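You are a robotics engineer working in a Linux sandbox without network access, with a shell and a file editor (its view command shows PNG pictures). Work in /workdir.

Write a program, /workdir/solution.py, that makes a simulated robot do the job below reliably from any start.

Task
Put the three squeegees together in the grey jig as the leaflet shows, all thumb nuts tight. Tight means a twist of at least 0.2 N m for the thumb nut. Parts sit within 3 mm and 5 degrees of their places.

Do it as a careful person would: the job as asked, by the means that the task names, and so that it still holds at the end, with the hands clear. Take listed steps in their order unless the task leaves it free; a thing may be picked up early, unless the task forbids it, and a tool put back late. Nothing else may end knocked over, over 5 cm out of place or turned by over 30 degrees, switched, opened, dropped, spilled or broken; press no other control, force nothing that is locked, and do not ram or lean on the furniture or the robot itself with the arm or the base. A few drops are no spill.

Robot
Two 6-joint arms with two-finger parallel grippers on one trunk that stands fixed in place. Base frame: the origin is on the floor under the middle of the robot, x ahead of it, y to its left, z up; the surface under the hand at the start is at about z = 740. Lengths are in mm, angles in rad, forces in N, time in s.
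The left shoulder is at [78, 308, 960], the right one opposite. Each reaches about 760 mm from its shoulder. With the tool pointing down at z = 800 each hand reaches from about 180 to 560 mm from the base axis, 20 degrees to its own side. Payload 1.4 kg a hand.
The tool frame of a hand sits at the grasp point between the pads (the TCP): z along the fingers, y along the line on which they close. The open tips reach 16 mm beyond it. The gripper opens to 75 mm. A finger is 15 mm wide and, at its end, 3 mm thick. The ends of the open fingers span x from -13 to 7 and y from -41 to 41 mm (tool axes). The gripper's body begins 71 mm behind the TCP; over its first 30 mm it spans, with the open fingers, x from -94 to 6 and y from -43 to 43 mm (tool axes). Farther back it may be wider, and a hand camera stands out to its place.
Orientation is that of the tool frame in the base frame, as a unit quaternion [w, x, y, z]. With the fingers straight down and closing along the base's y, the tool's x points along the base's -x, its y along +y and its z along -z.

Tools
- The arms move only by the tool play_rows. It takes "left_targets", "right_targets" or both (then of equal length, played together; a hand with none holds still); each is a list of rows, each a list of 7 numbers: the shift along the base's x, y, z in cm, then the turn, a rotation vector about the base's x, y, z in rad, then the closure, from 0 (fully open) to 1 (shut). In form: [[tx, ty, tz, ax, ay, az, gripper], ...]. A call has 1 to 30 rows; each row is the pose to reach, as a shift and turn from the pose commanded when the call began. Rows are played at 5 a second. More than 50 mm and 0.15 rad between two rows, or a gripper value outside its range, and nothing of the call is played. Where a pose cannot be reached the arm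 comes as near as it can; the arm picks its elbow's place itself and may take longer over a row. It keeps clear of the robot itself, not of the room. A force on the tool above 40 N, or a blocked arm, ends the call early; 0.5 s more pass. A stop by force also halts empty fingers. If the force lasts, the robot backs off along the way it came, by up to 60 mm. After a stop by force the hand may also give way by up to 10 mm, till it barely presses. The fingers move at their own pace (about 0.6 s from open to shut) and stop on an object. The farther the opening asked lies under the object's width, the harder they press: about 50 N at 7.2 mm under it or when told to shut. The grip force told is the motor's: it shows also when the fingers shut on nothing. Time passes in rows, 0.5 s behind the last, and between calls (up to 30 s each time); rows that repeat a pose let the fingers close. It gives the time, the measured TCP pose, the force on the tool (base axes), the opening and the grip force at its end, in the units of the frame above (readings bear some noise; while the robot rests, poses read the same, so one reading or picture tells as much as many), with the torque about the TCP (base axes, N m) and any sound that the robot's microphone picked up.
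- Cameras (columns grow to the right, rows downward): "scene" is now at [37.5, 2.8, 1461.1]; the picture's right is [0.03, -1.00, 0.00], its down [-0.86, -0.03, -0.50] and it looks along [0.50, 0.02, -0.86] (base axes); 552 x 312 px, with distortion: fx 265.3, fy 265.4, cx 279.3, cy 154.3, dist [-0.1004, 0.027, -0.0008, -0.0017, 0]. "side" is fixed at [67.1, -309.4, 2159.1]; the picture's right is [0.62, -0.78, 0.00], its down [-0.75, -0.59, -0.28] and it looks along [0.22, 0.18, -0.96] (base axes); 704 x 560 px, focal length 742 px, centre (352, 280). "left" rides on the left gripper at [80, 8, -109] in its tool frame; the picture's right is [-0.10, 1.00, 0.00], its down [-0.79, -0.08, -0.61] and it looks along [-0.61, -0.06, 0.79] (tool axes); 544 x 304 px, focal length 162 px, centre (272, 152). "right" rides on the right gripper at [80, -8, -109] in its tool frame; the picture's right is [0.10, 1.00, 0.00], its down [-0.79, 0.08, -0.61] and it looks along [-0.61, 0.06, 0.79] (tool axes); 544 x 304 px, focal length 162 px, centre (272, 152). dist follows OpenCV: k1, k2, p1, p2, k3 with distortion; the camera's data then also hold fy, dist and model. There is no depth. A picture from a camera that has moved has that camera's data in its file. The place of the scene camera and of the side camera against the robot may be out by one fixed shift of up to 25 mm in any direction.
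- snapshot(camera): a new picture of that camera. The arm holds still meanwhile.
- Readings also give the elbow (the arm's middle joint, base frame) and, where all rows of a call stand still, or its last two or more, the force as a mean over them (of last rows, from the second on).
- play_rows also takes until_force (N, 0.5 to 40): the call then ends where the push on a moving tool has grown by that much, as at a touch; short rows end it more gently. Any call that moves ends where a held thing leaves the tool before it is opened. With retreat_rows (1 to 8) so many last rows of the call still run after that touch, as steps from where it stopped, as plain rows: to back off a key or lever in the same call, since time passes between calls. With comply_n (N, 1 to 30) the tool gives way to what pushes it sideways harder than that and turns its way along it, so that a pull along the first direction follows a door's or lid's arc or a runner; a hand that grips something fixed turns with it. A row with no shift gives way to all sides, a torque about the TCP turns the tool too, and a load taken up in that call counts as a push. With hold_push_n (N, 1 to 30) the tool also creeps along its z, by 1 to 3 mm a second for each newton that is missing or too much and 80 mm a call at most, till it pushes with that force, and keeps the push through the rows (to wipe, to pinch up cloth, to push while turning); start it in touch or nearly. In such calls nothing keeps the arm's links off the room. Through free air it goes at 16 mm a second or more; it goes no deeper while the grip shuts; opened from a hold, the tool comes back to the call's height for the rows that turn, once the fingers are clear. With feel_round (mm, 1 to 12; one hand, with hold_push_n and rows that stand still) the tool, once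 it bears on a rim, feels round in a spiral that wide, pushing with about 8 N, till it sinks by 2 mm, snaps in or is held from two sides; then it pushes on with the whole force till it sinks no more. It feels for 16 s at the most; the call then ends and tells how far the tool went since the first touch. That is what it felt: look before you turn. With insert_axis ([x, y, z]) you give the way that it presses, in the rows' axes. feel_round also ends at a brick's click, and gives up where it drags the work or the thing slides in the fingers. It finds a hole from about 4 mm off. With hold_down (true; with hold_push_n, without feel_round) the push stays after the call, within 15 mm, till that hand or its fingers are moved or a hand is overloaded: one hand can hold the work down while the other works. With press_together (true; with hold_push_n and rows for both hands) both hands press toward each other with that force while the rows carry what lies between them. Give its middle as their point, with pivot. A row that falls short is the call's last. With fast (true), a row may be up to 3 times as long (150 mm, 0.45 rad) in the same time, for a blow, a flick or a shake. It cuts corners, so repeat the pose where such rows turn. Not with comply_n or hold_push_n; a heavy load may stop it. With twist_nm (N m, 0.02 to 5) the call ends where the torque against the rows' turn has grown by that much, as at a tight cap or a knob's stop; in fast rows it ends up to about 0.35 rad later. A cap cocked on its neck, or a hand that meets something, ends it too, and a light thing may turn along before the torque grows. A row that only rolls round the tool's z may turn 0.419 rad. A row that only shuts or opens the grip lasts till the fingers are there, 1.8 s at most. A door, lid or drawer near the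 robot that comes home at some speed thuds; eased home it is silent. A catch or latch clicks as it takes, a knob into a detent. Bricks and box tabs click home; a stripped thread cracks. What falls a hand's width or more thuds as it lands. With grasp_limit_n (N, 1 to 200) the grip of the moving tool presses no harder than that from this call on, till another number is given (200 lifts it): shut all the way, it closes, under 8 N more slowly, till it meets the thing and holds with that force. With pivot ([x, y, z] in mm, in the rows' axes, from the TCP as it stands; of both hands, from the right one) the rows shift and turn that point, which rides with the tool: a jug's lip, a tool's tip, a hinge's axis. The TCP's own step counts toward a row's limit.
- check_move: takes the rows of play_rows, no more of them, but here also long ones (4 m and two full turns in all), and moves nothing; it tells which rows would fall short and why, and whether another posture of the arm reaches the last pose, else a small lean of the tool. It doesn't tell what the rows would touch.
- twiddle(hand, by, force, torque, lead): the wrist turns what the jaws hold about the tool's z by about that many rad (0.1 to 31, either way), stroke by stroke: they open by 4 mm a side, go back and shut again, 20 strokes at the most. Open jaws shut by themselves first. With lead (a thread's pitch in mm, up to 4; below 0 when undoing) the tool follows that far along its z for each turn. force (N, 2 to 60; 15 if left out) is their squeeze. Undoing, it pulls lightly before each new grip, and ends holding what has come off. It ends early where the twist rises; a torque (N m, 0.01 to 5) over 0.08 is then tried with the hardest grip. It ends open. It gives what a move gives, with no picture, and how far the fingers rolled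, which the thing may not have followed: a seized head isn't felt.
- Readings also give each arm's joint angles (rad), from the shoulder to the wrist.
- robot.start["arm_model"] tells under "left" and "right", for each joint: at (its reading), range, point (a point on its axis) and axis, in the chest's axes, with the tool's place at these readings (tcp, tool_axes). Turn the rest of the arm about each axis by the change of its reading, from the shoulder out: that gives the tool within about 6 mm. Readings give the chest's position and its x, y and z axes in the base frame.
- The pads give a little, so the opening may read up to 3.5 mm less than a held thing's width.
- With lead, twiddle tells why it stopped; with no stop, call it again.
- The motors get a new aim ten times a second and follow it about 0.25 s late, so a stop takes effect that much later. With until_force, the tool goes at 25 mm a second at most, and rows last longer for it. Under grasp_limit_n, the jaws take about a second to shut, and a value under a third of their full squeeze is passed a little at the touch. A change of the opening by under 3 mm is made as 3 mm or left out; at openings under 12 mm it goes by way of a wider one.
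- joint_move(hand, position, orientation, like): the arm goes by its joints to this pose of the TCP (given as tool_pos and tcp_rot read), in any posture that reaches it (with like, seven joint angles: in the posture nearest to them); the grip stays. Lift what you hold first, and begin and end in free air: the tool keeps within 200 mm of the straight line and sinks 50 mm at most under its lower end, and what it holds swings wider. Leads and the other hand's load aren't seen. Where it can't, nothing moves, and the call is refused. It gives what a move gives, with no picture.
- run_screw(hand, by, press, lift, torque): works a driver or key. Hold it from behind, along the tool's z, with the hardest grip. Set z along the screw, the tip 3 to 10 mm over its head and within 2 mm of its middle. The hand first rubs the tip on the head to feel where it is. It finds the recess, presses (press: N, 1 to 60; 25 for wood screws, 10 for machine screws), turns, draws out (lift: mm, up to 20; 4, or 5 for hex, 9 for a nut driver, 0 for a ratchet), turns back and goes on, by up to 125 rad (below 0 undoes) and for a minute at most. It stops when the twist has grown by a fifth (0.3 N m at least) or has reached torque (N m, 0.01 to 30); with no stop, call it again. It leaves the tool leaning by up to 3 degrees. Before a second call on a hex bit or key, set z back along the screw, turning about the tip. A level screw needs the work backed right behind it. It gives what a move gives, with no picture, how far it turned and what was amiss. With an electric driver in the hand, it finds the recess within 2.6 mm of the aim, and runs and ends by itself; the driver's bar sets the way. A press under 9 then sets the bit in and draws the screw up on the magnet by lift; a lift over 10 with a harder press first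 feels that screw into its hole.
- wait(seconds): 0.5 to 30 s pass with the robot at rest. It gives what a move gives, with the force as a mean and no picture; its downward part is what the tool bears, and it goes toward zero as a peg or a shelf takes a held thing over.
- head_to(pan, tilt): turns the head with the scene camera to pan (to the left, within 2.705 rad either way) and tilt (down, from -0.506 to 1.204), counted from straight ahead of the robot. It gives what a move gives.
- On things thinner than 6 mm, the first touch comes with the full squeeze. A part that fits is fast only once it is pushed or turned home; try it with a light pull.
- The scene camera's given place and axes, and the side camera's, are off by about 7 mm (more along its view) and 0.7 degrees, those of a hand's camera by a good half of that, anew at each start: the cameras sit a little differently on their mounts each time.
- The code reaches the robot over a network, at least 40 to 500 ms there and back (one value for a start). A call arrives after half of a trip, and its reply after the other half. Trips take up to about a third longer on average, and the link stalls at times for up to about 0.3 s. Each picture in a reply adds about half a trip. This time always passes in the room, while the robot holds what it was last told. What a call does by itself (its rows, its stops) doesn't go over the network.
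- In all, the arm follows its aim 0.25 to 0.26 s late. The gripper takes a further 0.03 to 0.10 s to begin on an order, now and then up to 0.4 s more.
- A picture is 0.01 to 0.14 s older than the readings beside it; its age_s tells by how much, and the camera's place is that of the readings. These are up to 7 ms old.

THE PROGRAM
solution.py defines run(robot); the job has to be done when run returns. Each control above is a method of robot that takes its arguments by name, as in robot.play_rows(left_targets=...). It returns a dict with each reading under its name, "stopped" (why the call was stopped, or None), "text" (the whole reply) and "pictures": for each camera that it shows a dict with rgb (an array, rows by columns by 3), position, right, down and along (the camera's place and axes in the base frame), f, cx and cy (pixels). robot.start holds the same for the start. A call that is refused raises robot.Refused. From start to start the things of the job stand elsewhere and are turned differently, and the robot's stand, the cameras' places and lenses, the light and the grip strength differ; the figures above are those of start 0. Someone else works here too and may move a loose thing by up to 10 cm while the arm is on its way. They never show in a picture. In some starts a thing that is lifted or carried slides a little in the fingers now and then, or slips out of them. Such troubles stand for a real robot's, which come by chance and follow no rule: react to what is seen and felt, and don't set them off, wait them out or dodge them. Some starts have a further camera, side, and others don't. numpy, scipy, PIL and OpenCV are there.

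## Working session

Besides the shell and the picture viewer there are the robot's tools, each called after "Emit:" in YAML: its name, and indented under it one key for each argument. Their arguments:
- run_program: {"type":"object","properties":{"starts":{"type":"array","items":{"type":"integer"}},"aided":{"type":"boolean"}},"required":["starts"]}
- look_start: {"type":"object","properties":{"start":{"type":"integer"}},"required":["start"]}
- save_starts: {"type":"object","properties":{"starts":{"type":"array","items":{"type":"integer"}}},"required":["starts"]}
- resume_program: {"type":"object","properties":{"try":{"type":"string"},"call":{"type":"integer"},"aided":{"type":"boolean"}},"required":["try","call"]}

Start 0 reads:
clock: 0.0
left_tool_pos: [289.6, 419.0, 959.5]
left_tcp_rot: [0.001, -0.002, 1.0, 0.005]
left_contact_force: [0.7, 0.0, 0.1]
left_wrist_torque: [-0.01, -0.01, 0.01]
left_grip_width: 75.1
left_gripper_force: 0.0
left_joint angles: [-0.405, 0.098, 0.0, 1.805, 1.234, 1.581, -0.401]
left_elbow: [102.0, 317.9, 1223.2]
right_tool_pos: [324.2, -225.4, 1018.6]
right_tcp_rot: [0.001, -0.001, 1.0, 0.003]
right_contact_force: [0.1, 0.3, 0.6]
right_wrist_torque: [-0.01, 0.0, 0.01]
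right_grip_width: 75.1
right_gripper_force: 0.1
right_joint angles: [0.236, 0.18, 0.0, 1.475, 1.484, 1.567, 0.234]
right_elbow: [125.1, -284.1, 1219.8]
chest position: [0.2, 0.2, 960.0]
chest axes: [[1.0, 0.0, 0.0], [0.0, 1.0, 0.0], [0.0, 0.0, 1.0]]
head pan, tilt: [0.033, 1.044]
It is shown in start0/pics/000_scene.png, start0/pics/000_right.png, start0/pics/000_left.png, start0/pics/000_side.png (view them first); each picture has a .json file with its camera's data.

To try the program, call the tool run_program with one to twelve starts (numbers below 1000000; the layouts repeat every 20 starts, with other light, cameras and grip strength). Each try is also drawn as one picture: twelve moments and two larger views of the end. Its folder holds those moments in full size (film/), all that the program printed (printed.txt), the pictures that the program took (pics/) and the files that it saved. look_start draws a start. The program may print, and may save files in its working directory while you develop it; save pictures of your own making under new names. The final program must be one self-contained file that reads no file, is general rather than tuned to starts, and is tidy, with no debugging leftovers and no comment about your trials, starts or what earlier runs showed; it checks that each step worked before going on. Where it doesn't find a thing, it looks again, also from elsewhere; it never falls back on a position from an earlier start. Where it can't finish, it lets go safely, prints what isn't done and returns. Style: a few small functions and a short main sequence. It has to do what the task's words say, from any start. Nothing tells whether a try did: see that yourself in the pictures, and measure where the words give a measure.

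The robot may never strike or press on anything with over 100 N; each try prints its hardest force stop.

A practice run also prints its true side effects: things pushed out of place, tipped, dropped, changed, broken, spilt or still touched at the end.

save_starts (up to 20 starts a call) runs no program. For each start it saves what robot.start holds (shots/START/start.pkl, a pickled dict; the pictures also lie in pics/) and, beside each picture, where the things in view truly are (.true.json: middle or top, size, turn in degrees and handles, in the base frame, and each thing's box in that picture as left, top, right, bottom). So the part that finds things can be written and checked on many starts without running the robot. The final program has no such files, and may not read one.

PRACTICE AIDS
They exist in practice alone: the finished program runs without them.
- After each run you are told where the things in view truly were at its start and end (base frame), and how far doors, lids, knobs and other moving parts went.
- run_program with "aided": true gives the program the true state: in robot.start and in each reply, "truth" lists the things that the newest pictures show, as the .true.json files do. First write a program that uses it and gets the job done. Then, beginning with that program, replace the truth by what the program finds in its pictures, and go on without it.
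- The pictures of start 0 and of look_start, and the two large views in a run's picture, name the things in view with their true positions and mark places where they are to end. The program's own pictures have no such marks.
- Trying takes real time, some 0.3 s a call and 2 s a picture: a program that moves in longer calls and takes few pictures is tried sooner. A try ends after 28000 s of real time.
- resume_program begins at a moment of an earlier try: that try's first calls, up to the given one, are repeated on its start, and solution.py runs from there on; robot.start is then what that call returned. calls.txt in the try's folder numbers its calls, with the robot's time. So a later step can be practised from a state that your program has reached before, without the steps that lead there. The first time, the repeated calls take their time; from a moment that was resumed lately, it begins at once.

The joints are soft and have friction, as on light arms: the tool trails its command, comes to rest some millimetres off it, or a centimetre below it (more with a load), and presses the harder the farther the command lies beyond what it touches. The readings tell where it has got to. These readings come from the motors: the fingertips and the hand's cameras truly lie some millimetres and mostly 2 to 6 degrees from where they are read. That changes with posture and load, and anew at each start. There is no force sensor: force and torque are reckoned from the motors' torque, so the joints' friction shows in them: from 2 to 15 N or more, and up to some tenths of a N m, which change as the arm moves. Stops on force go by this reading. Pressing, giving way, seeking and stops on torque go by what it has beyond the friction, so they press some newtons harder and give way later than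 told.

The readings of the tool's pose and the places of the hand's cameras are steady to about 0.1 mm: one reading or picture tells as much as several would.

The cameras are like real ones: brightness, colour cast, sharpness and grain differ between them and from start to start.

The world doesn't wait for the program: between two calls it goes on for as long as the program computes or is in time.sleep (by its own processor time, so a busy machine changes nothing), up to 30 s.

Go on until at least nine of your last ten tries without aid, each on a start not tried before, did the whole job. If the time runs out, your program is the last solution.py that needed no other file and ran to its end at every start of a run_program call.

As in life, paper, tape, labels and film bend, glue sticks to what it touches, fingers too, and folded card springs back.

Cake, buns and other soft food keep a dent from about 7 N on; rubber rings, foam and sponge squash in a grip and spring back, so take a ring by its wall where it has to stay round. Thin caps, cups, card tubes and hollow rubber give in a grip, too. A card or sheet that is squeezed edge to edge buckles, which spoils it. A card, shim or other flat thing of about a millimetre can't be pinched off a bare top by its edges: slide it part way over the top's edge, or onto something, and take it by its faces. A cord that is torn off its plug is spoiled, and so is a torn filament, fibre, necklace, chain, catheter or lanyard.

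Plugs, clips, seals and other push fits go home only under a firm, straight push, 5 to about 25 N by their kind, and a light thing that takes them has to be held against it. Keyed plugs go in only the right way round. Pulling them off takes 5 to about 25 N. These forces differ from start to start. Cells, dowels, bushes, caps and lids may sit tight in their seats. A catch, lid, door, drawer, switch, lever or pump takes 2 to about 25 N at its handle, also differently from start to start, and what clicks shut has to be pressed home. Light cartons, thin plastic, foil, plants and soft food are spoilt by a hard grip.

```bash
cd /workdir; ls -laR . | head -60; cat start0/pics/*.json | head -150; nproc; free -g; python3 -c "import cv2, scipy, numpy; print(cv2.__version__, scipy.__version__, numpy.__version__)"; pip list 2>/dev/null
```

```text
.:
total 16
drwxr-xr-x  4 agent agent 4096 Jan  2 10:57 .
drwxr-xr-x 22 root  root  4096 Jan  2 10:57 ..
drwxr-xr-x  2 agent agent 4096 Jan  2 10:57 pics
drwxr-xr-x  3 agent agent 4096 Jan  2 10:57 start0

./pics:
total 8
drwxr-xr-x 2 agent agent 4096 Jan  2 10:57 .
drwxr-xr-x 4 agent agent 4096 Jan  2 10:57 ..

./start0:
total 12
drwxr-xr-x 3 agent agent 4096 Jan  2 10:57 .
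drwxr-xr-x 4 agent agent 4096 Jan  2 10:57 ..
drwxr-xr-x 2 agent agent 4096 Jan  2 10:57 pics

./start0/pics:
total 1360
drwxr-xr-x 2 agent agent   4096 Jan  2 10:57 .
drwxr-xr-x 3 agent agent   4096 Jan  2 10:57 ..
-rw-r--r-- 1 agent agent    196 Jan  1  1970 000_left.json
-rw-r--r-- 1 agent agent 241435 Jan  1  1970 000_left.png
-rw-r--r-- 1 agent agent    194 Jan  1  1970 000_right.json
-rw-r--r-- 1 agent agent 250643 Jan  1  1970 000_right.png
-rw-r--r-- 1 agent agent    271 Jan  1  1970 000_scene.json
-rw-r--r-- 1 agent agent 256422 Jan  1  1970 000_scene.png
-rw-r--r-- 1 agent agent    196 Jan  1  1970 000_side.json
-rw-r--r-- 1 agent agent 612217 Jan  1  1970 000_side.png
{"position": [209.4, 425.0, 1068.6], "right": [0.093, 0.9956, 0.0111], "down": [0.7858, -0.0802, 0.6132], "along": [0.6114, -0.0483, -0.7899], "f": 162.3, "cx": 272.0, "cy": 152.0, "age_s": 0.032}{"position": [242.9, -234.5, 1127.3], "right": [-0.1002, 0.9949, 0.0044], "down": [0.7852, 0.0764, 0.6145], "along": [0.611, 0.065, -0.789], "f": 162.3, "cx": 272.0, "cy": 152.0, "age_s": 0.023}{"position": [37.5, 2.8, 1461.1], "right": [0.0331, -0.9995, 0.0], "down": [-0.8638, -0.0286, -0.503], "along": [0.5028, 0.0166, -0.8643], "f": 265.3, "cx": 279.3, "cy": 154.3, "fy": 265.4, "dist": [-0.1004, 0.027, -0.0008, -0.0017, 0], "model": "radial", "age_s": 0.043}{"position": [67.1, -309.4, 2159.1], "right": [0.6199, -0.7847, 0.0], "down": [-0.7527, -0.5946, -0.2826], "along": [0.2218, 0.1752, -0.9592], "f": 741.7, "cx": 352.0, "cy": 280.0, "age_s": 0.079}2
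               total        used        free      shared  buff/cache   available
Mem:               3           0           3           0           0           3
Swap:              0           0           0
4.12.0 1.16.1 2.3.5
```

View /workdir/start0/pics/000_scene.png

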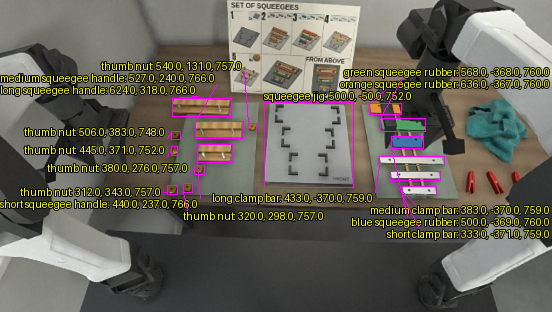

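View /workdir/start0/pics/000_right.png

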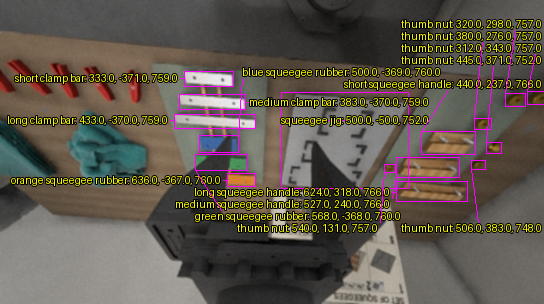

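View /workdir/start0/pics/000_left.png

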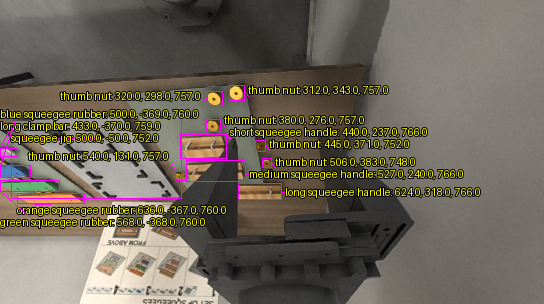

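View /workdir/start0/pics/000_side.png

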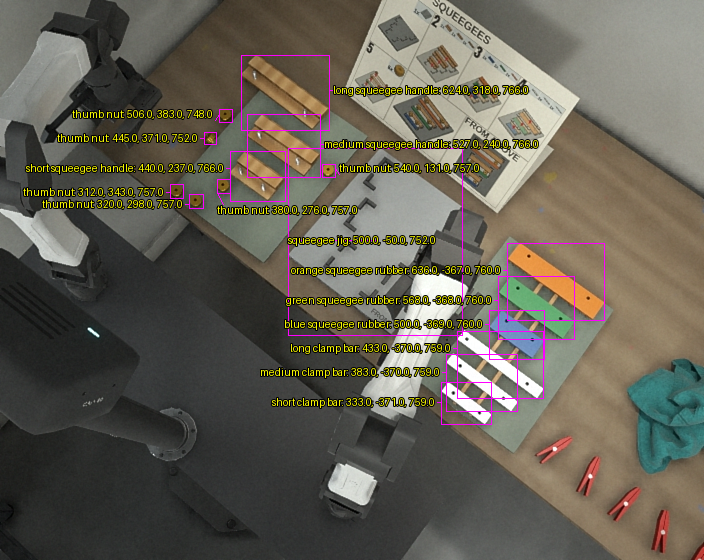

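Emit:
save_starts:
  starts: [0,1,2,3,4,5,6,7,8,9,10,11,12,13,14,15,16,17,18,19]

```text
shots/0: start.pkl, pics/000_scene.true.json, pics/000_right.true.json, pics/000_left.true.json, pics/000_side.true.json
shots/1: start.pkl, pics/000_scene.true.json, pics/000_right.true.json, pics/000_left.true.json, pics/000_side.true.json
shots/2: start.pkl, pics/000_scene.true.json, pics/000_right.true.json, pics/000_left.true.json, pics/000_side.true.json
shots/3: start.pkl, pics/000_scene.true.json, pics/000_right.true.json, pics/000_left.true.json, pics/000_side.true.json
shots/4: start.pkl, pics/000_scene.true.json, pics/000_right.true.json, pics/000_left.true.json, pics/000_side.true.json
shots/5: start.pkl, pics/000_scene.true.json, pics/000_right.true.json, pics/000_left.true.json, pics/000_side.true.json
shots/6: start.pkl, pics/000_scene.true.json, pics/000_right.true.json, pics/000_left.true.json, pics/000_side.true.json
shots/7: start.pkl, pics/000_scene.true.json, pics/000_right.true.json, pics/000_left.true.json, pics/000_side.true.json
shots/8: start.pkl, pics/000_scene.true.json, pics/000_right.true.json, pics/000_left.true.json, pics/000_side.true.json
shots/9: start.pkl, pics/000_scene.true.json, pics/000_right.true.json, pics/000_left.true.json, pics/000_side.true.json
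shots/10: start.pkl, pics/000_scene.true.json, pics/000_right.true.json, pics/000_left.true.json, pics/000_side.true.json
shots/11: start.pkl, pics/000_scene.true.json, pics/000_right.true.json, pics/000_left.true.json, pics/000_side.true.json
shots/12: start.pkl, pics/000_scene.true.json, pics/000_right.true.json, pics/000_left.true.json, pics/000_side.true.json
shots/13: start.pkl, pics/000_scene.true.json, pics/000_right.true.json, pics/000_left.true.json, pics/000_side.true.json
shots/14: start.pkl, pics/000_scene.true.json, pics/000_right.true.json, pics/000_left.true.json, pics/000_side.true.json
shots/15: start.pkl, pics/000_scene.true.json, pics/000_right.true.json, pics/000_left.true.json, pics/000_side.true.json
shots/16: start.pkl, pics/000_scene.true.json, pics/000_right.true.json, pics/000_left.true.json, pics/000_side.true.json
shots/17: start.pkl, pics/000_scene.true.json, pics/000_right.true.json, pics/000_left.true.json, pics/000_side.true.json
shots/18: start.pkl, pics/000_scene.true.json, pics/000_right.true.json, pics/000_left.true.json, pics/000_side.true.json
shots/19: start.pkl, pics/000_scene.true.json, pics/000_right.true.json, pics/000_left.true.json, pics/000_side.true.json
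```

Emit:
look_start:
  start: 1

```text
clock: 0.0
left_tool_pos: [313.7, 116.1, 960.3]
left_tcp_rot: [0.002, 0.001, 1.0, 0.002]
left_contact_force: [-0.4, -0.6, -0.4]
left_wrist_torque: [0.01, -0.01, -0.02]
left_grip_width: 75.0
left_gripper_force: 0.0
left_joint angles: [0.555, 0.298, 0.0, 1.559, 1.285, 1.574, 0.553]
left_elbow: [142.9, 248.0, 1212.1]
right_tool_pos: [268.3, -455.9, 959.4]
right_tcp_rot: [-0.001, 0.002, 1.0, -0.005]
right_contact_force: [-0.7, -0.5, -0.3]
right_wrist_torque: [-0.05, 0.01, 0.01]
right_grip_width: 75.0
right_gripper_force: 0.1
right_joint angles: [-0.548, 0.093, 0.0, 1.812, 1.234, 1.581, -0.545]
right_elbow: [98.0, -323.1, 1222.8]
chest position: [0.1, -0.2, 960.0]
chest axes: [[1.0, 0.0, 0.0], [0.0, 1.0, 0.0], [0.0, 0.0, 1.0]]
head pan, tilt: [0.257, 0.969]
pictures: runs/002_start1/pics/000_scene.png, runs/002_start1/pics/000_right.png, runs/002_start1/pics/000_left.png, runs/002_start1/pics/000_side.png
```

```bash
cd /workdir; ls shots/0 shots/0/pics; cat shots/0/pics/000_scene.true.json; python3 -c "
import pickle
d=pickle.load(open('shots/0/start.pkl','rb'))
for k,v in d.items():
    if k=='pictures':
        for c,p in v.items(): print(c,{a:(b if a!='rgb' else b.shape) for a,b in p.items()})
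    else: print(k,v)
"
```

```text
shots/0:
pics
start.pkl

shots/0/pics:
000_left.json
000_left.png
000_left.true.json
000_right.json
000_right.png
000_right.true.json
000_scene.json
000_scene.png
000_scene.true.json
000_side.json
000_side.png
000_side.true.json
{"time_s": 0.0, "things": [{"name": "squeegee jig", "centre": [500.0, -50.0, 752.0], "size": [260.0, 300.0, 24.0], "yaw": -90.0, "tilt": 0, "foot_top_z": [740.0, 764.0], "box": [264, 102, 353, 187]}, {"name": "long squeegee handle", "centre": [624.0, 318.0, 766.0], "size": [200.0, 56.0, 34.0], "yaw": -91.0, "tilt": 0, "foot_top_z": [749.0, 783.0], "box": [172, 98, 231, 116]}, {"name": "orange squeegee rubber", "centre": [636.0, -367.0, 760.0], "size": [200.0, 42.0, 7.0], "yaw": -89.0, "tilt": 0, "foot_top_z": [757.0, 764.0], "box": [369, 103, 401, 114]}, {"name": "long clamp bar", "centre": [433.0, -370.0, 759.0], "size": [200.0, 22.0, 5.0], "yaw": -89.0, "tilt": 0, "foot_top_z": [757.0, 762.0], "box": [379, 156, 444, 165]}, {"name": "medium squeegee handle", "centre": [527.0, 240.0, 766.0], "size": [150.0, 56.0, 34.0], "yaw": -88.0, "tilt": 0, "foot_top_z": [749.0, 783.0], "box": [195, 121, 243, 138]}, {"name": "green squeegee rubber", "centre": [568.0, -368.0, 760.0], "size": [150.0, 42.0, 7.0], "yaw": -89.0, "tilt": 0, "foot_top_z": [757.0, 764.0], "box": [380, 118, 425, 131]}, {"name": "medium clamp bar", "centre": [383.0, -370.0, 759.0], "size": [150.0, 22.0, 5.0], "yaw": -89.0, "tilt": 0, "foot_top_z": [757.0, 762.0], "box": [390, 171, 440, 180]}, {"name": "short squeegee handle", "centre": [440.0, 237.0, 766.0], "size": [100.0, 56.0, 34.0], "yaw": -88.0, "tilt": 0, "foot_top_z": [749.0, 783.0], "box": [197, 144, 232, 162]}, {"name": "blue squeegee rubber", "centre": [500.0, -369.0, 760.0], "size": [100.0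, 42.0, 7.0], "yaw": -89.0, "tilt": 0, "foot_top_z": [757.0, 764.0], "box": [391, 136, 423, 148]}, {"name": "short clamp bar", "centre": [333.0, -371.0, 759.0], "size": [100.0, 22.0, 5.0], "yaw": -89.0, "tilt": 0, "foot_top_z": [757.0, 762.0], "box": [402, 186, 436, 195]}, {"name": "thumb nut", "centre": [506.0, 383.0, 748.0], "size": [26.0, 26.0, 16.0], "yaw": 176.0, "tilt": 0, "foot_top_z": [740.0, 756.0], "box": [171, 131, 180, 139]}, {"name": "thumb nut", "centre": [445.0, 371.0, 752.0], "size": [26.0, 26.0, 16.0], "yaw": 81.0, "tilt": 52, "foot_top_z": [735.0, 768.0], "box": [171, 146, 177, 155]}, {"name": "thumb nut", "centre": [312.0, 343.0, 757.0], "size": [26.0, 26.0, 16.0], "yaw": 95.0, "tilt": 0, "foot_top_z": [749.0, 765.0], "box": [167, 185, 177, 194]}, {"name": "thumb nut", "centre": [540.0, 131.0, 757.0], "size": [26.0, 26.0, 16.0], "yaw": -157.0, "tilt": 0, "foot_top_z": [749.0, 765.0], "box": [248, 123, 256, 131]}, {"name": "thumb nut", "centre": [380.0, 276.0, 757.0], "size": [26.0, 26.0, 16.0], "yaw": 171.0, "tilt": 0, "foot_top_z": [749.0, 765.0], "box": [194, 165, 204, 174]}, {"name": "thumb nut", "centre": [320.0, 298.0, 757.0], "size": [26.0, 26.0, 16.0], "yaw": -5.0, "tilt": 0, "foot_top_z": [749.0, 765.0], "box": [183, 183, 192, 192]}]}stopped None
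text clock: 0.0
left_tool_pos: [289.6, 419.0, 959.5]
left_tcp_rot: [0.001, -0.002, 1.0, 0.005]
left_contact_force: [0.7, 0.0, 0.1]
left_wrist_torque: [-0.01, -0.01, 0.01]
left_grip_width: 75.1
left_gripper_force: 0.0
left_joint angles: [-0.405, 0.098, 0.0, 1.805, 1.234, 1.581, -0.401]
left_elbow: [102.0, 317.9, 1223.2]
right_tool_pos: [324.2, -225.4, 1018.6]
right_tcp_rot: [0.001, -0.001, 1.0, 0.003]
right_contact_force: [0.1, 0.3, 0.6]
right_wrist_torque: [-0.01, 0.0, 0.01]
right_grip_width: 75.1
right_gripper_force: 0.1
right_joint angles: [0.236, 0.18, 0.0, 1.475, 1.484, 1.567, 0.234]
right_elbow: [125.1, -284.1, 1219.8]
chest position: [0.2, 0.2, 960.0]
chest axes: [[1.0, 0.0, 0.0], [0.0, 1.0, 0.0], [0.0, 0.0, 1.0]]
head pan, tilt: [0.033, 1.044]
clock 0.0
left_tool_pos [289.6, 419.0, 959.5]
left_tcp_rot [0.001, -0.002, 1.0, 0.005]
left_contact_force [0.7, 0.0, 0.1]
left_wrist_torque [-0.01, -0.01, 0.01]
left_grip_width 75.1
left_gripper_force 0.0
left_joint angles [-0.405, 0.098, 0.0, 1.805, 1.234, 1.581, -0.401]
left_elbow [102.0, 317.9, 1223.2]
right_tool_pos [324.2, -225.4, 1018.6]
right_tcp_rot [0.001, -0.001, 1.0, 0.003]
right_contact_force [0.1, 0.3, 0.6]
right_wrist_torque [-0.01, 0.0, 0.01]
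right_grip_width 75.1
right_gripper_force 0.1
right_joint angles [0.236, 0.18, 0.0, 1.475, 1.484, 1.567, 0.234]
right_elbow [125.1, -284.1, 1219.8]
chest position [0.2, 0.2, 960.0]
chest axes [[1.0, 0.0, 0.0], [0.0, 1.0, 0.0], [0.0, 0.0, 1.0]]
head pan, tilt [0.033, 1.044]
scene {'position': array([  37.5,    2.8, 1461.1]), 'right': array([ 0.0331, -0.9995,  0.    ]), 'down': array([-0.8638, -0.0286, -0.503 ]), 'along': array([ 0.5028,  0.0166, -0.8643]), 'f': 265.3, 'cx': 279.3, 'cy': 154.3, 'fy': 265.4, 'dist': array([-0.1004,  0.027 , -0.0008, -0.0017,  0.    ]), 'model': 'radial', 'age_s': 0.043, 'rgb': (312, 552, 3)}
right {'position': array([ 242.9, -234.5, 1127.3]), 'right': array([-0.1002,  0.9949,  0.0044]), 'down': array([0.7852, 0.0764, 0.6145]), 'along': array([ 0.611,  0.065, -0.789]), 'f': 162.3, 'cx': 272.0, 'cy': 152.0, 'age_s': 0.023, 'rgb': (304, 544, 3)}
left {'position': array([ 209.4,  425. , 1068.6]), 'right': array([0.093 , 0.9956, 0.0111]), 'down': array([ 0.7858, -0.0802,  0.6132]), 'along': array([ 0.6114, -0.0483, -0.7899]), 'f': 162.3, 'cx': 272.0, 'cy': 152.0, 'age_s': 0.032, 'rgb': (304, 544, 3)}
side {'position': array([  67.1, -309.4, 2159.1]), 'right': array([ 0.6199, -0.7847,  0.    ]), 'down': array([-0.7527, -0.5946, -0.2826]), 'along': array([ 0.2218,  0.1752, -0.9592]), 'f': 741.7, 'cx': 352.0, 'cy': 280.0, 'age_s': 0.079, 'rgb': (560, 704, 3)}
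arm_model {'left': {'at': [-0.40509, 0.09809, 0.0, 1.80432, 1.23377, 1.58057, -0.4023], 'range': [[-2.58309, 3.01942], [-1.53589, 2.05949], [0.0, 0.0], [0.03491, 3.05433], [-1.53589, 1.53589], [0.03491, 3.10669], [-2.05949, 2.05949]], 'point': [[60.0, 300.0, -40.9], [78.4, 307.9, 0.0], [78.4, 307.9, 0.0], [102.1, 318.0, 262.7], [333.0, 417.1, 239.7], [369.7, 432.8, 165.9], [333.4, 417.6, 130.4]], 'axis': [[0.0, 0.0, -1.0], [-0.3942, 0.919, 0.0], [0.0, 0.0, 0.0], [-0.3942, 0.919, 0.0], [-0.3942, 0.919, 0.0], [0.919, 0.3942, 0.0054], [-0.0011, -0.0111, 0.9999]], 'slides': [False, False, False, False, False, False, False], 'tcp': [289.5, 418.9, -0.6], 'tool_axes': [[-1.0, -0.003, -0.0012], [-0.003, 0.9999, 0.0111], [0.0011, 0.0111, -0.9999]]}, 'right': {'at': [0.23544, 0.18029, 0.0, 1.47463, 1.4844, 1.56661, 0.2344], 'range': [[-2.58309, 3.01942], [-1.53589, 2.05949], [0.0, 0.0], [0.03491, 3.05433], [-1.53589, 1.53589], [0.03491, 3.10669], [-2.05949, 2.05949]], 'point': [[60.0, -300.0, -40.9], [79.4, -295.3, 0.0], [79.4, -295.3, 0.0], [125.5, -284.3, 259.7], [367.8, -226.1, 298.9], [406.4, -216.9, 225.0], [368.0, -225.9, 189.6]], 'axis': [[0.0, 0.0, 1.0], [-0.2333, 0.9724, 0.0], [0.0, 0.0, 0.0], [-0.2333, 0.9724, 0.0], [-0.2333, 0.9724, 0.0], [-0.9724, -0.2333, -0.0023], [0.0013, 0.0046, -1.0]], 'slides': [False, False, False, False, False, False, False], 'tcp': [324.2, -225.4, 58.6], 'tool_axes': [[-1.0, -0.0011, -0.0013], [-0.0011, 1.0, 0.0046], [0.0013, 0.0046, -1.0]]}}
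```

```bash
cd /workdir; mkdir -p tmp; python3 -c "
import cv2, numpy as np
for g in range(2):
    ims=[cv2.imread(f'shots/{i}/pics/000_scene.png') for i in range(g*10,g*10+10)]
    ims+= [np.zeros_like(ims[0])]*2
    print([i.shape for i in ims])
    cv2.imwrite(f'tmp/m{g}.png', np.vstack([np.hstack(ims[r*3:r*3+3]) for r in range(4)]))
"; ls shots/*/pics/000_side.png | wc -l
```

```text
[(312, 552, 3), (312, 552, 3), (312, 552, 3), (312, 552, 3), (312, 552, 3), (312, 552, 3), (312, 552, 3), (312, 552, 3), (312, 552, 3), (312, 552, 3), (312, 552, 3), (312, 552, 3)]
[(312, 552, 3), (312, 552, 3), (312, 552, 3), (312, 552, 3), (312, 552, 3), (312, 552, 3), (312, 552, 3), (312, 552, 3), (312, 552, 3), (312, 552, 3), (312, 552, 3), (312, 552, 3)]
20
```

View /workdir/tmp/m0.png

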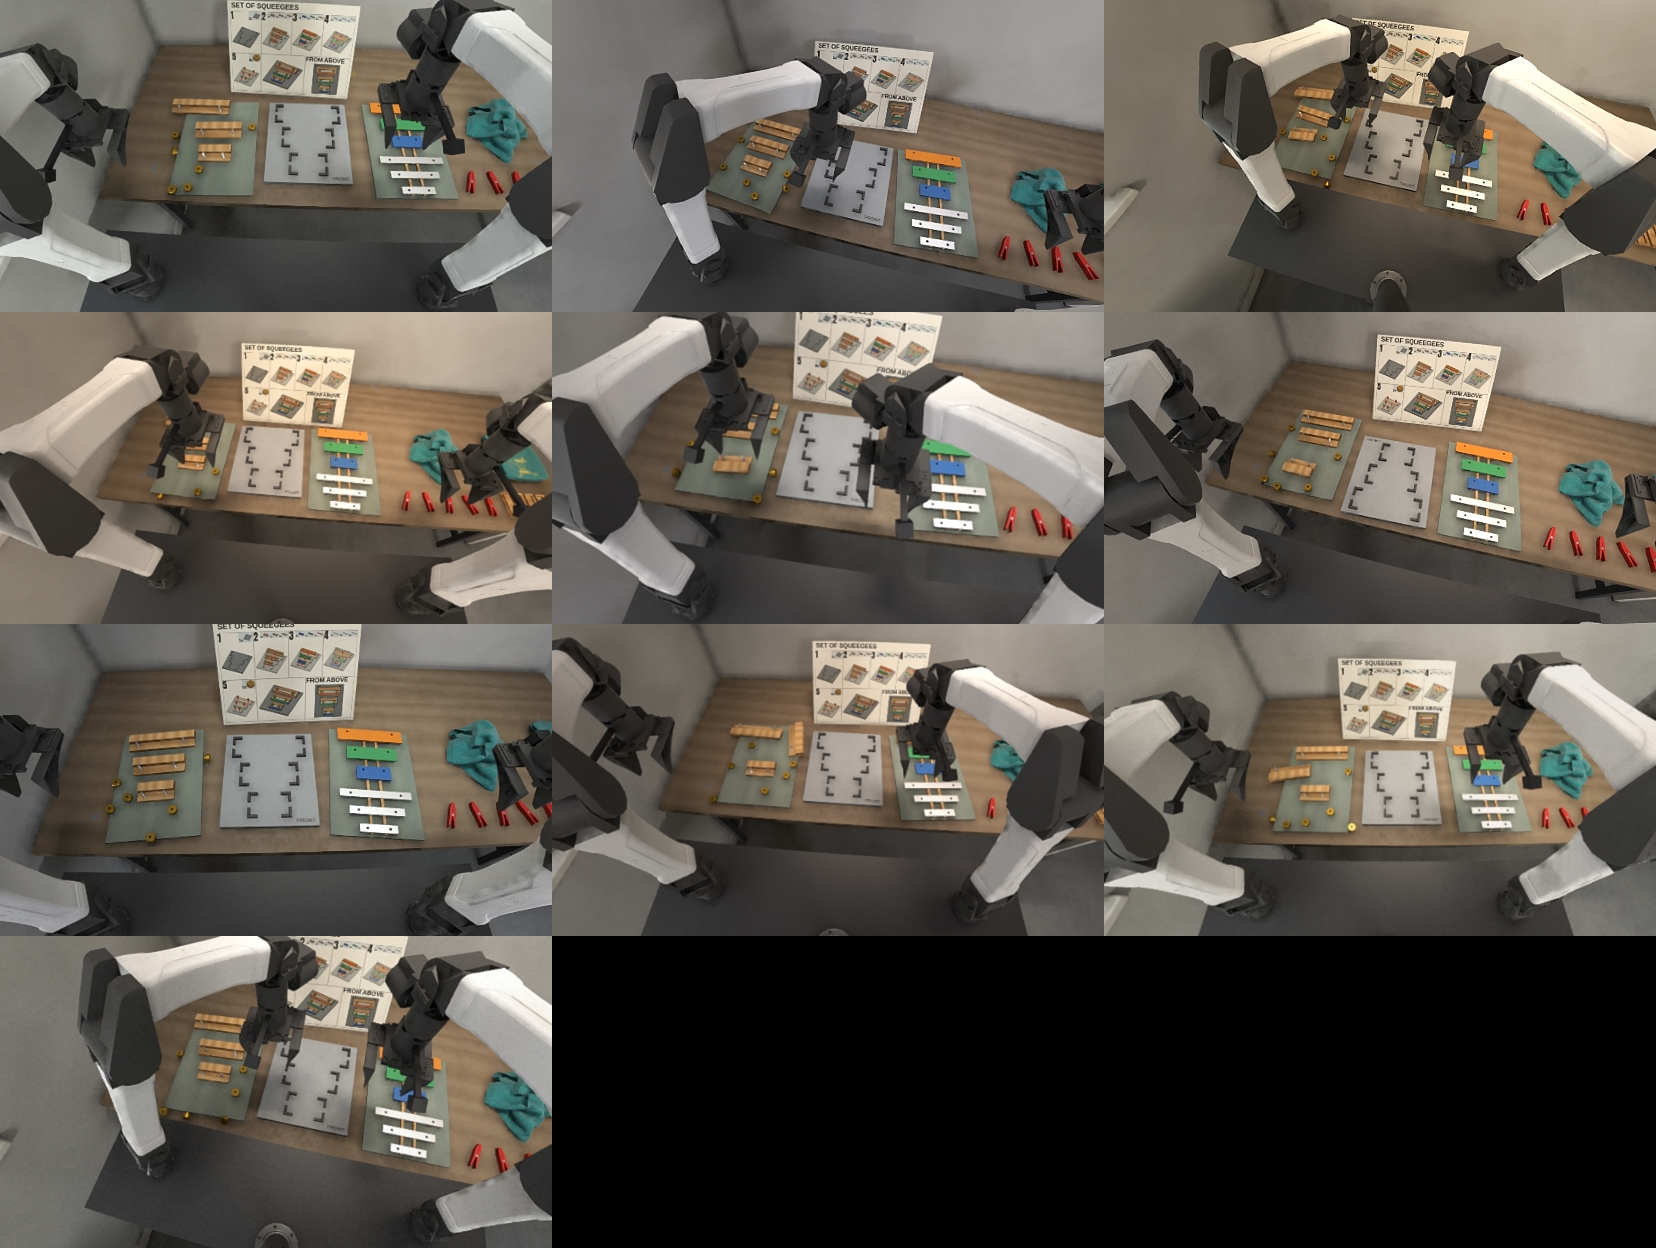

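View /workdir/tmp/m1.png

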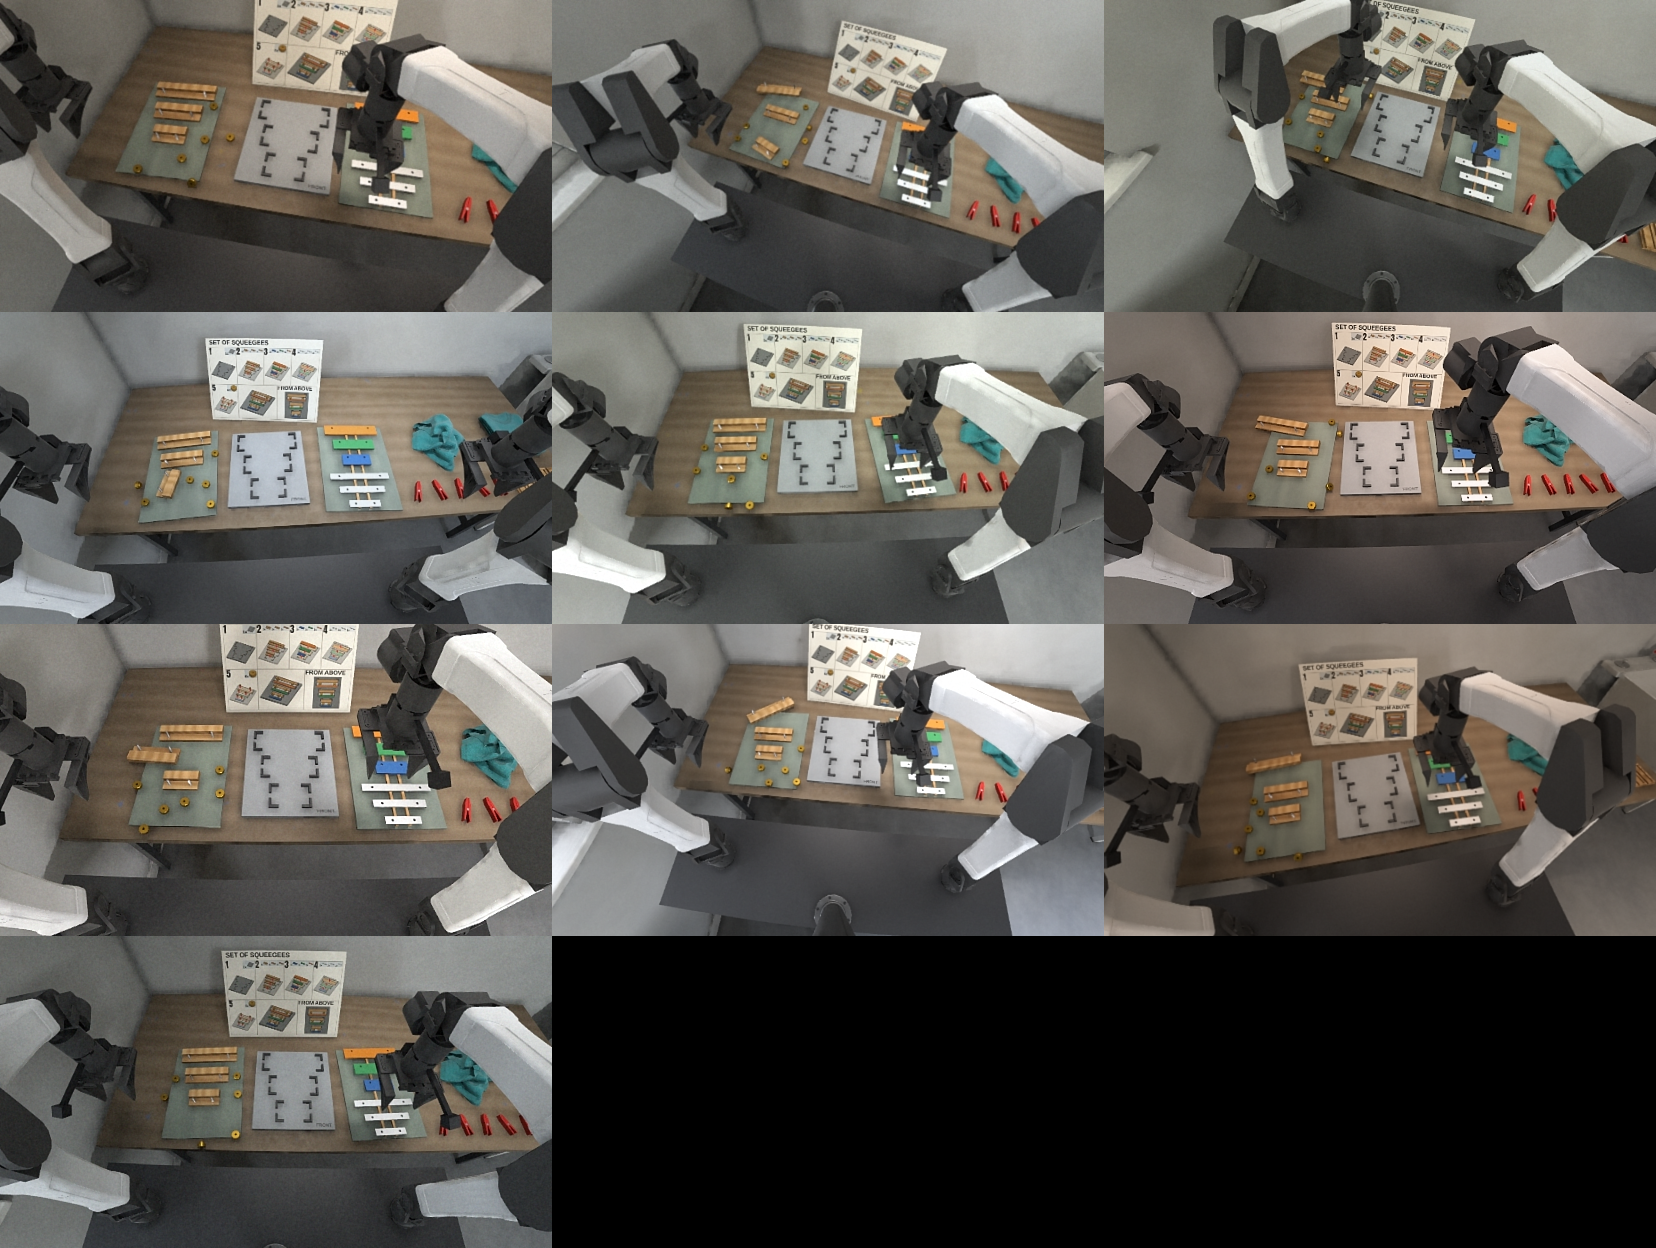

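```bash
cd /workdir; cat > tmp/tab.py <<'E'
import json,glob,pickle,sys
for s in range(20):
    th={}
    for c in ['scene','side','left','right']:
        try: d=json.load(open(f'shots/{s}/pics/000_{c}.true.json'))
        except: continue
        for t in d['things']:
            th[(t['name'],tuple(t['centre']))]=t
    print('== start',s)
    out=[]
    for (n,c),t in sorted(th.items()):
        n=n.replace('squeegee ','').replace('clamp ','').replace('thumb ','')
        if n in('green rubber','blue rubber','medium bar','long bar'): continue
        out.append(f"{n}:{int(c[0])},{int(c[1])},{int(c[2])} y{int(t['yaw'])}"+(f" T{t['tilt']}" if t['tilt'] else ''))
    print(' | '.join(out))
E
python3 tmp/tab.py
```

```text
== start 0
long handle:624,318,766 y-91 | medium handle:527,240,766 y-88 | orange rubber:636,-367,760 y-89 | short bar:333,-371,759 y-89 | short handle:440,237,766 y-88 | jig:500,-50,752 y-90 | nut:312,343,757 y95 | nut:320,298,757 y-5 | nut:380,276,757 y171 | nut:445,371,752 y81 T52 | nut:506,383,748 y176 | nut:540,131,757 y-157
== start 1
long handle:576,360,766 y-95 | medium handle:489,367,766 y-95 | orange rubber:587,-223,760 y-87 | short bar:284,-241,759 y-87 | short handle:402,375,766 y-95 | jig:450,50,752 y-90 | nut:293,330,757 y109 | nut:332,377,757 y-73 | nut:347,246,752 y173 T51 | nut:367,484,757 y55 | nut:396,257,757 y120 | nut:495,478,757 y-47
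== start 2
long handle:579,451,766 y95 | medium handle:463,424,766 y-98 | orange rubber:533,-181,760 y-90 | short bar:230,-184,759 y-90 | short handle:372,432,766 y97 | jig:400,100,752 y-90 | nut:203,273,753 y-84 T90 | nut:232,328,757 y39 | nut:301,288,757 y-85 | nut:363,516,757 y-178 | nut:375,348,757 y149 | nut:473,288,757 y-94
== start 3
long handle:662,469,766 y-90 | medium handle:542,388,766 y-91 | orange rubber:633,-184,760 y-91 | short bar:331,-177,759 y-91 | short handle:455,389,766 y-91 | jig:500,100,752 y-90 | nut:307,465,753 y-91 T90 | nut:336,332,757 y-81 | nut:421,287,757 y-28 | nut:421,511,757 y80 | nut:505,511,757 y-25 | nut:584,520,752 y-178 T48
== start 4
long handle:635,395,766 y-90 | medium handle:548,395,766 y-90 | orange rubber:634,-226,760 y-88 | short bar:331,-237,759 y-88 | short handle:425,374,766 y95 | jig:500,100,752 y-90 | nut:329,274,757 y90 | nut:377,534,753 y-3 T90 | nut:416,255,753 y-173 T90 | nut:429,504,757 y-34 | nut:479,530,750 y40 T13 | nut:556,283,757 y118
== start 5
long handle:638,404,766 y-89 | medium handle:551,402,766 y-89 | orange rubber:630,-183,760 y-90 | short bar:327,-184,759 y-90 | short handle:414,418,766 y89 | jig:456,110,752 y92 | nut:328,458,757 y17 | nut:342,512,757 y-114 | nut:349,358,757 y26 | nut:444,539,753 y179 T90 | nut:486,308,757 y151 | nut:567,520,757 y-57
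== start 6
long handle:580,327,766 y-85 | medium handle:493,320,766 y-85 | orange rubber:586,-311,760 y-96 | short bar:284,-282,759 y-96 | short handle:407,312,766 y-85 | jig:450,0,752 y-90 | nut:272,301,757 y-32 | nut:348,256,757 y67 | nut:353,429,757 y-59 | nut:387,388,757 y3 | nut:434,432,757 y-122 | nut:516,182,753 y4 T90
== start 7
long handle:631,351,766 y88 | medium handle:603,191,766 y-170 | orange rubber:638,-290,760 y-86 | short bar:336,-311,759 y-86 | short handle:461,295,766 y-90 | jig:500,0,752 y-90 | nut:332,432,749 y65 T13 | nut:373,261,757 y58 | nut:437,200,757 y15 | nut:465,406,757 y-1 | nut:487,183,757 y25 | nut:561,354,757 y31
== start 8
long handle:584,249,766 y-90 | medium handle:494,355,766 y99 | orange rubber:598,-363,760 y-91 | short bar:295,-361,759 y-91 | short handle:410,248,766 y-90 | jig:450,-50,752 y-90 | nut:290,113,750 y-122 T14 | nut:292,323,757 y-83 | nut:301,261,757 y105 | nut:314,380,752 y-32 T52 | nut:339,184,757 y-57 | nut:499,140,757 y-19
== start 9
long handle:548,328,766 y-87 | medium handle:448,299,766 y-87 | orange rubber:544,-301,760 y-90 | short bar:241,-301,759 y-90 | short handle:361,294,766 y-87 | jig:400,0,752 y-90 | nut:209,330,753 y-86 T90 | nut:209,402,751 y-26 T49 | nut:221,216,752 y-24 T51 | nut:308,209,757 y-73 | nut:389,209,757 y-154 | nut:407,432,750 y36 T14
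== start 10
long handle:634,415,766 y-87 | medium handle:547,410,766 y-87 | orange rubber:655,-234,760 y-90 | short bar:352,-232,759 y-90 | short handle:460,405,766 y-87 | jig:500,50,752 y-90 | nut:322,289,752 y133 T53 | nut:331,452,757 y-123 | nut:386,340,757 y44 | nut:458,294,757 y-64 | nut:484,225,748 y-67 | nut:585,305,757 y-86
== start 11
long handle:671,477,766 y100 | medium handle:539,405,766 y-92 | orange rubber:639,-196,760 y-90 | short bar:336,-194,759 y-90 | short handle:367,392,766 y-106 | jig:500,100,752 y-90 | nut:331,289,757 y62 | nut:371,520,757 y94 | nut:438,518,757 y-96 | nut:448,260,748 y17 | nut:512,267,753 y177 T90 | nut:607,319,757 y-91
== start 12
long handle:578,464,766 y-92 | medium handle:498,395,766 y-90 | orange rubber:598,-226,760 y-91 | short bar:295,-221,759 y-91 | short handle:411,395,766 y-90 | jig:450,100,752 y-90 | nut:260,303,753 y87 T90 | nut:287,349,757 y-62 | nut:344,365,757 y27 | nut:356,506,757 y118 | nut:481,513,757 y-71 | nut:571,250,753 y1 T90
== start 13
long handle:630,311,766 y-86 | medium handle:543,305,766 y-86 | orange rubber:637,-319,760 y-93 | short bar:334,-303,759 y-93 | short handle:445,335,766 y171 | jig:500,0,752 y-90 | nut:360,183,757 y103 | nut:378,401,757 y109 | nut:434,206,757 y-89 | nut:447,444,753 y4 T90 | nut:454,263,757 y-2 | nut:558,187,757 y-62
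== start 14
long handle:629,294,766 y-90 | medium handle:542,294,766 y-90 | orange rubber:641,-311,760 y-85 | short bar:339,-337,759 y-85 | short handle:455,295,766 y-90 | jig:500,0,752 y-90 | nut:306,280,753 y90 T90 | nut:309,212,750 y0 T13 | nut:398,284,757 y-170 | nut:432,412,757 y-46 | nut:484,184,757 y116 | nut:528,406,757 y-26
== start 15
long handle:636,373,766 y-103 | medium handle:534,291,766 y-94 | orange rubber:629,-309,760 y-91 | short bar:326,-306,759 y-91 | short handle:447,297,766 y-94 | jig:500,0,752 y-90 | nut:312,214,757 y20 | nut:346,416,757 y-84 | nut:379,168,752 y-33 T52 | nut:446,377,757 y-164 | nut:595,148,753 y-5 T90 | nut:645,180,757 y141
== start 16
long handle:632,258,766 y-90 | medium handle:548,359,766 y86 | orange rubber:638,-353,760 y-90 | short bar:335,-351,759 y-90 | short handle:458,259,766 y-90 | jig:500,-50,752 y-90 | nut:311,335,750 y136 T13 | nut:365,289,757 y125 | nut:388,236,757 y172 | nut:414,142,757 y73 | nut:439,383,757 y177 | nut:491,152,757 y40
== start 17
long handle:665,333,766 y127 | medium handle:536,290,766 y-89 | orange rubber:651,-297,760 y-88 | short bar:348,-307,759 y-88 | short handle:449,289,766 y-89 | jig:500,0,752 y-90 | nut:325,260,757 y50 | nut:337,163,757 y86 | nut:365,425,753 y4 T90 | nut:380,212,757 y171 | nut:382,302,757 y94 | nut:476,170,757 y-73
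== start 18
long handle:639,297,763 y93 T11 | medium handle:498,245,766 y-90 | orange rubber:584,-338,760 y-93 | short bar:282,-322,759 y-93 | short handle:411,245,766 y-90 | jig:450,-50,752 y-90 | nut:266,202,752 y149 T51 | nut:297,315,757 y-172 | nut:314,390,753 y180 T90 | nut:376,361,757 y-8 | nut:430,328,757 y71 | nut:477,356,757 y-171
== start 19
long handle:578,252,766 y-87 | medium handle:492,248,766 y-87 | orange rubber:596,-339,760 y-87 | short bar:293,-355,759 y-87 | short handle:405,244,766 y-87 | jig:450,-50,752 y-90 | nut:247,230,753 y96 T90 | nut:278,127,757 y11 | nut:405,384,748 y94 | nut:417,134,757 y164 | nut:473,356,757 y-19 | nut:488,143,757 y14
```

```bash
cd /workdir; cat > tmp/z.py <<'E'
import cv2,sys
f,x0,y0,x1,y1,k=sys.argv[1],*map(int,sys.argv[2:7])
im=cv2.imread(f)[y0:y1,x0:x1]
cv2.imwrite(sys.argv[7] if len(sys.argv)>7 else 'tmp/z.png',cv2.resize(im,None,fx=k,fy=k,interpolation=cv2.INTER_CUBIC))
E
python3 tmp/z.py shots/6/pics/000_scene.png 90 0 440 230 4 tmp/z1.png; python3 tmp/z.py shots/0/pics/000_side.png 150 0 630 460 3 tmp/z2.png
```

```text
(no output)
```

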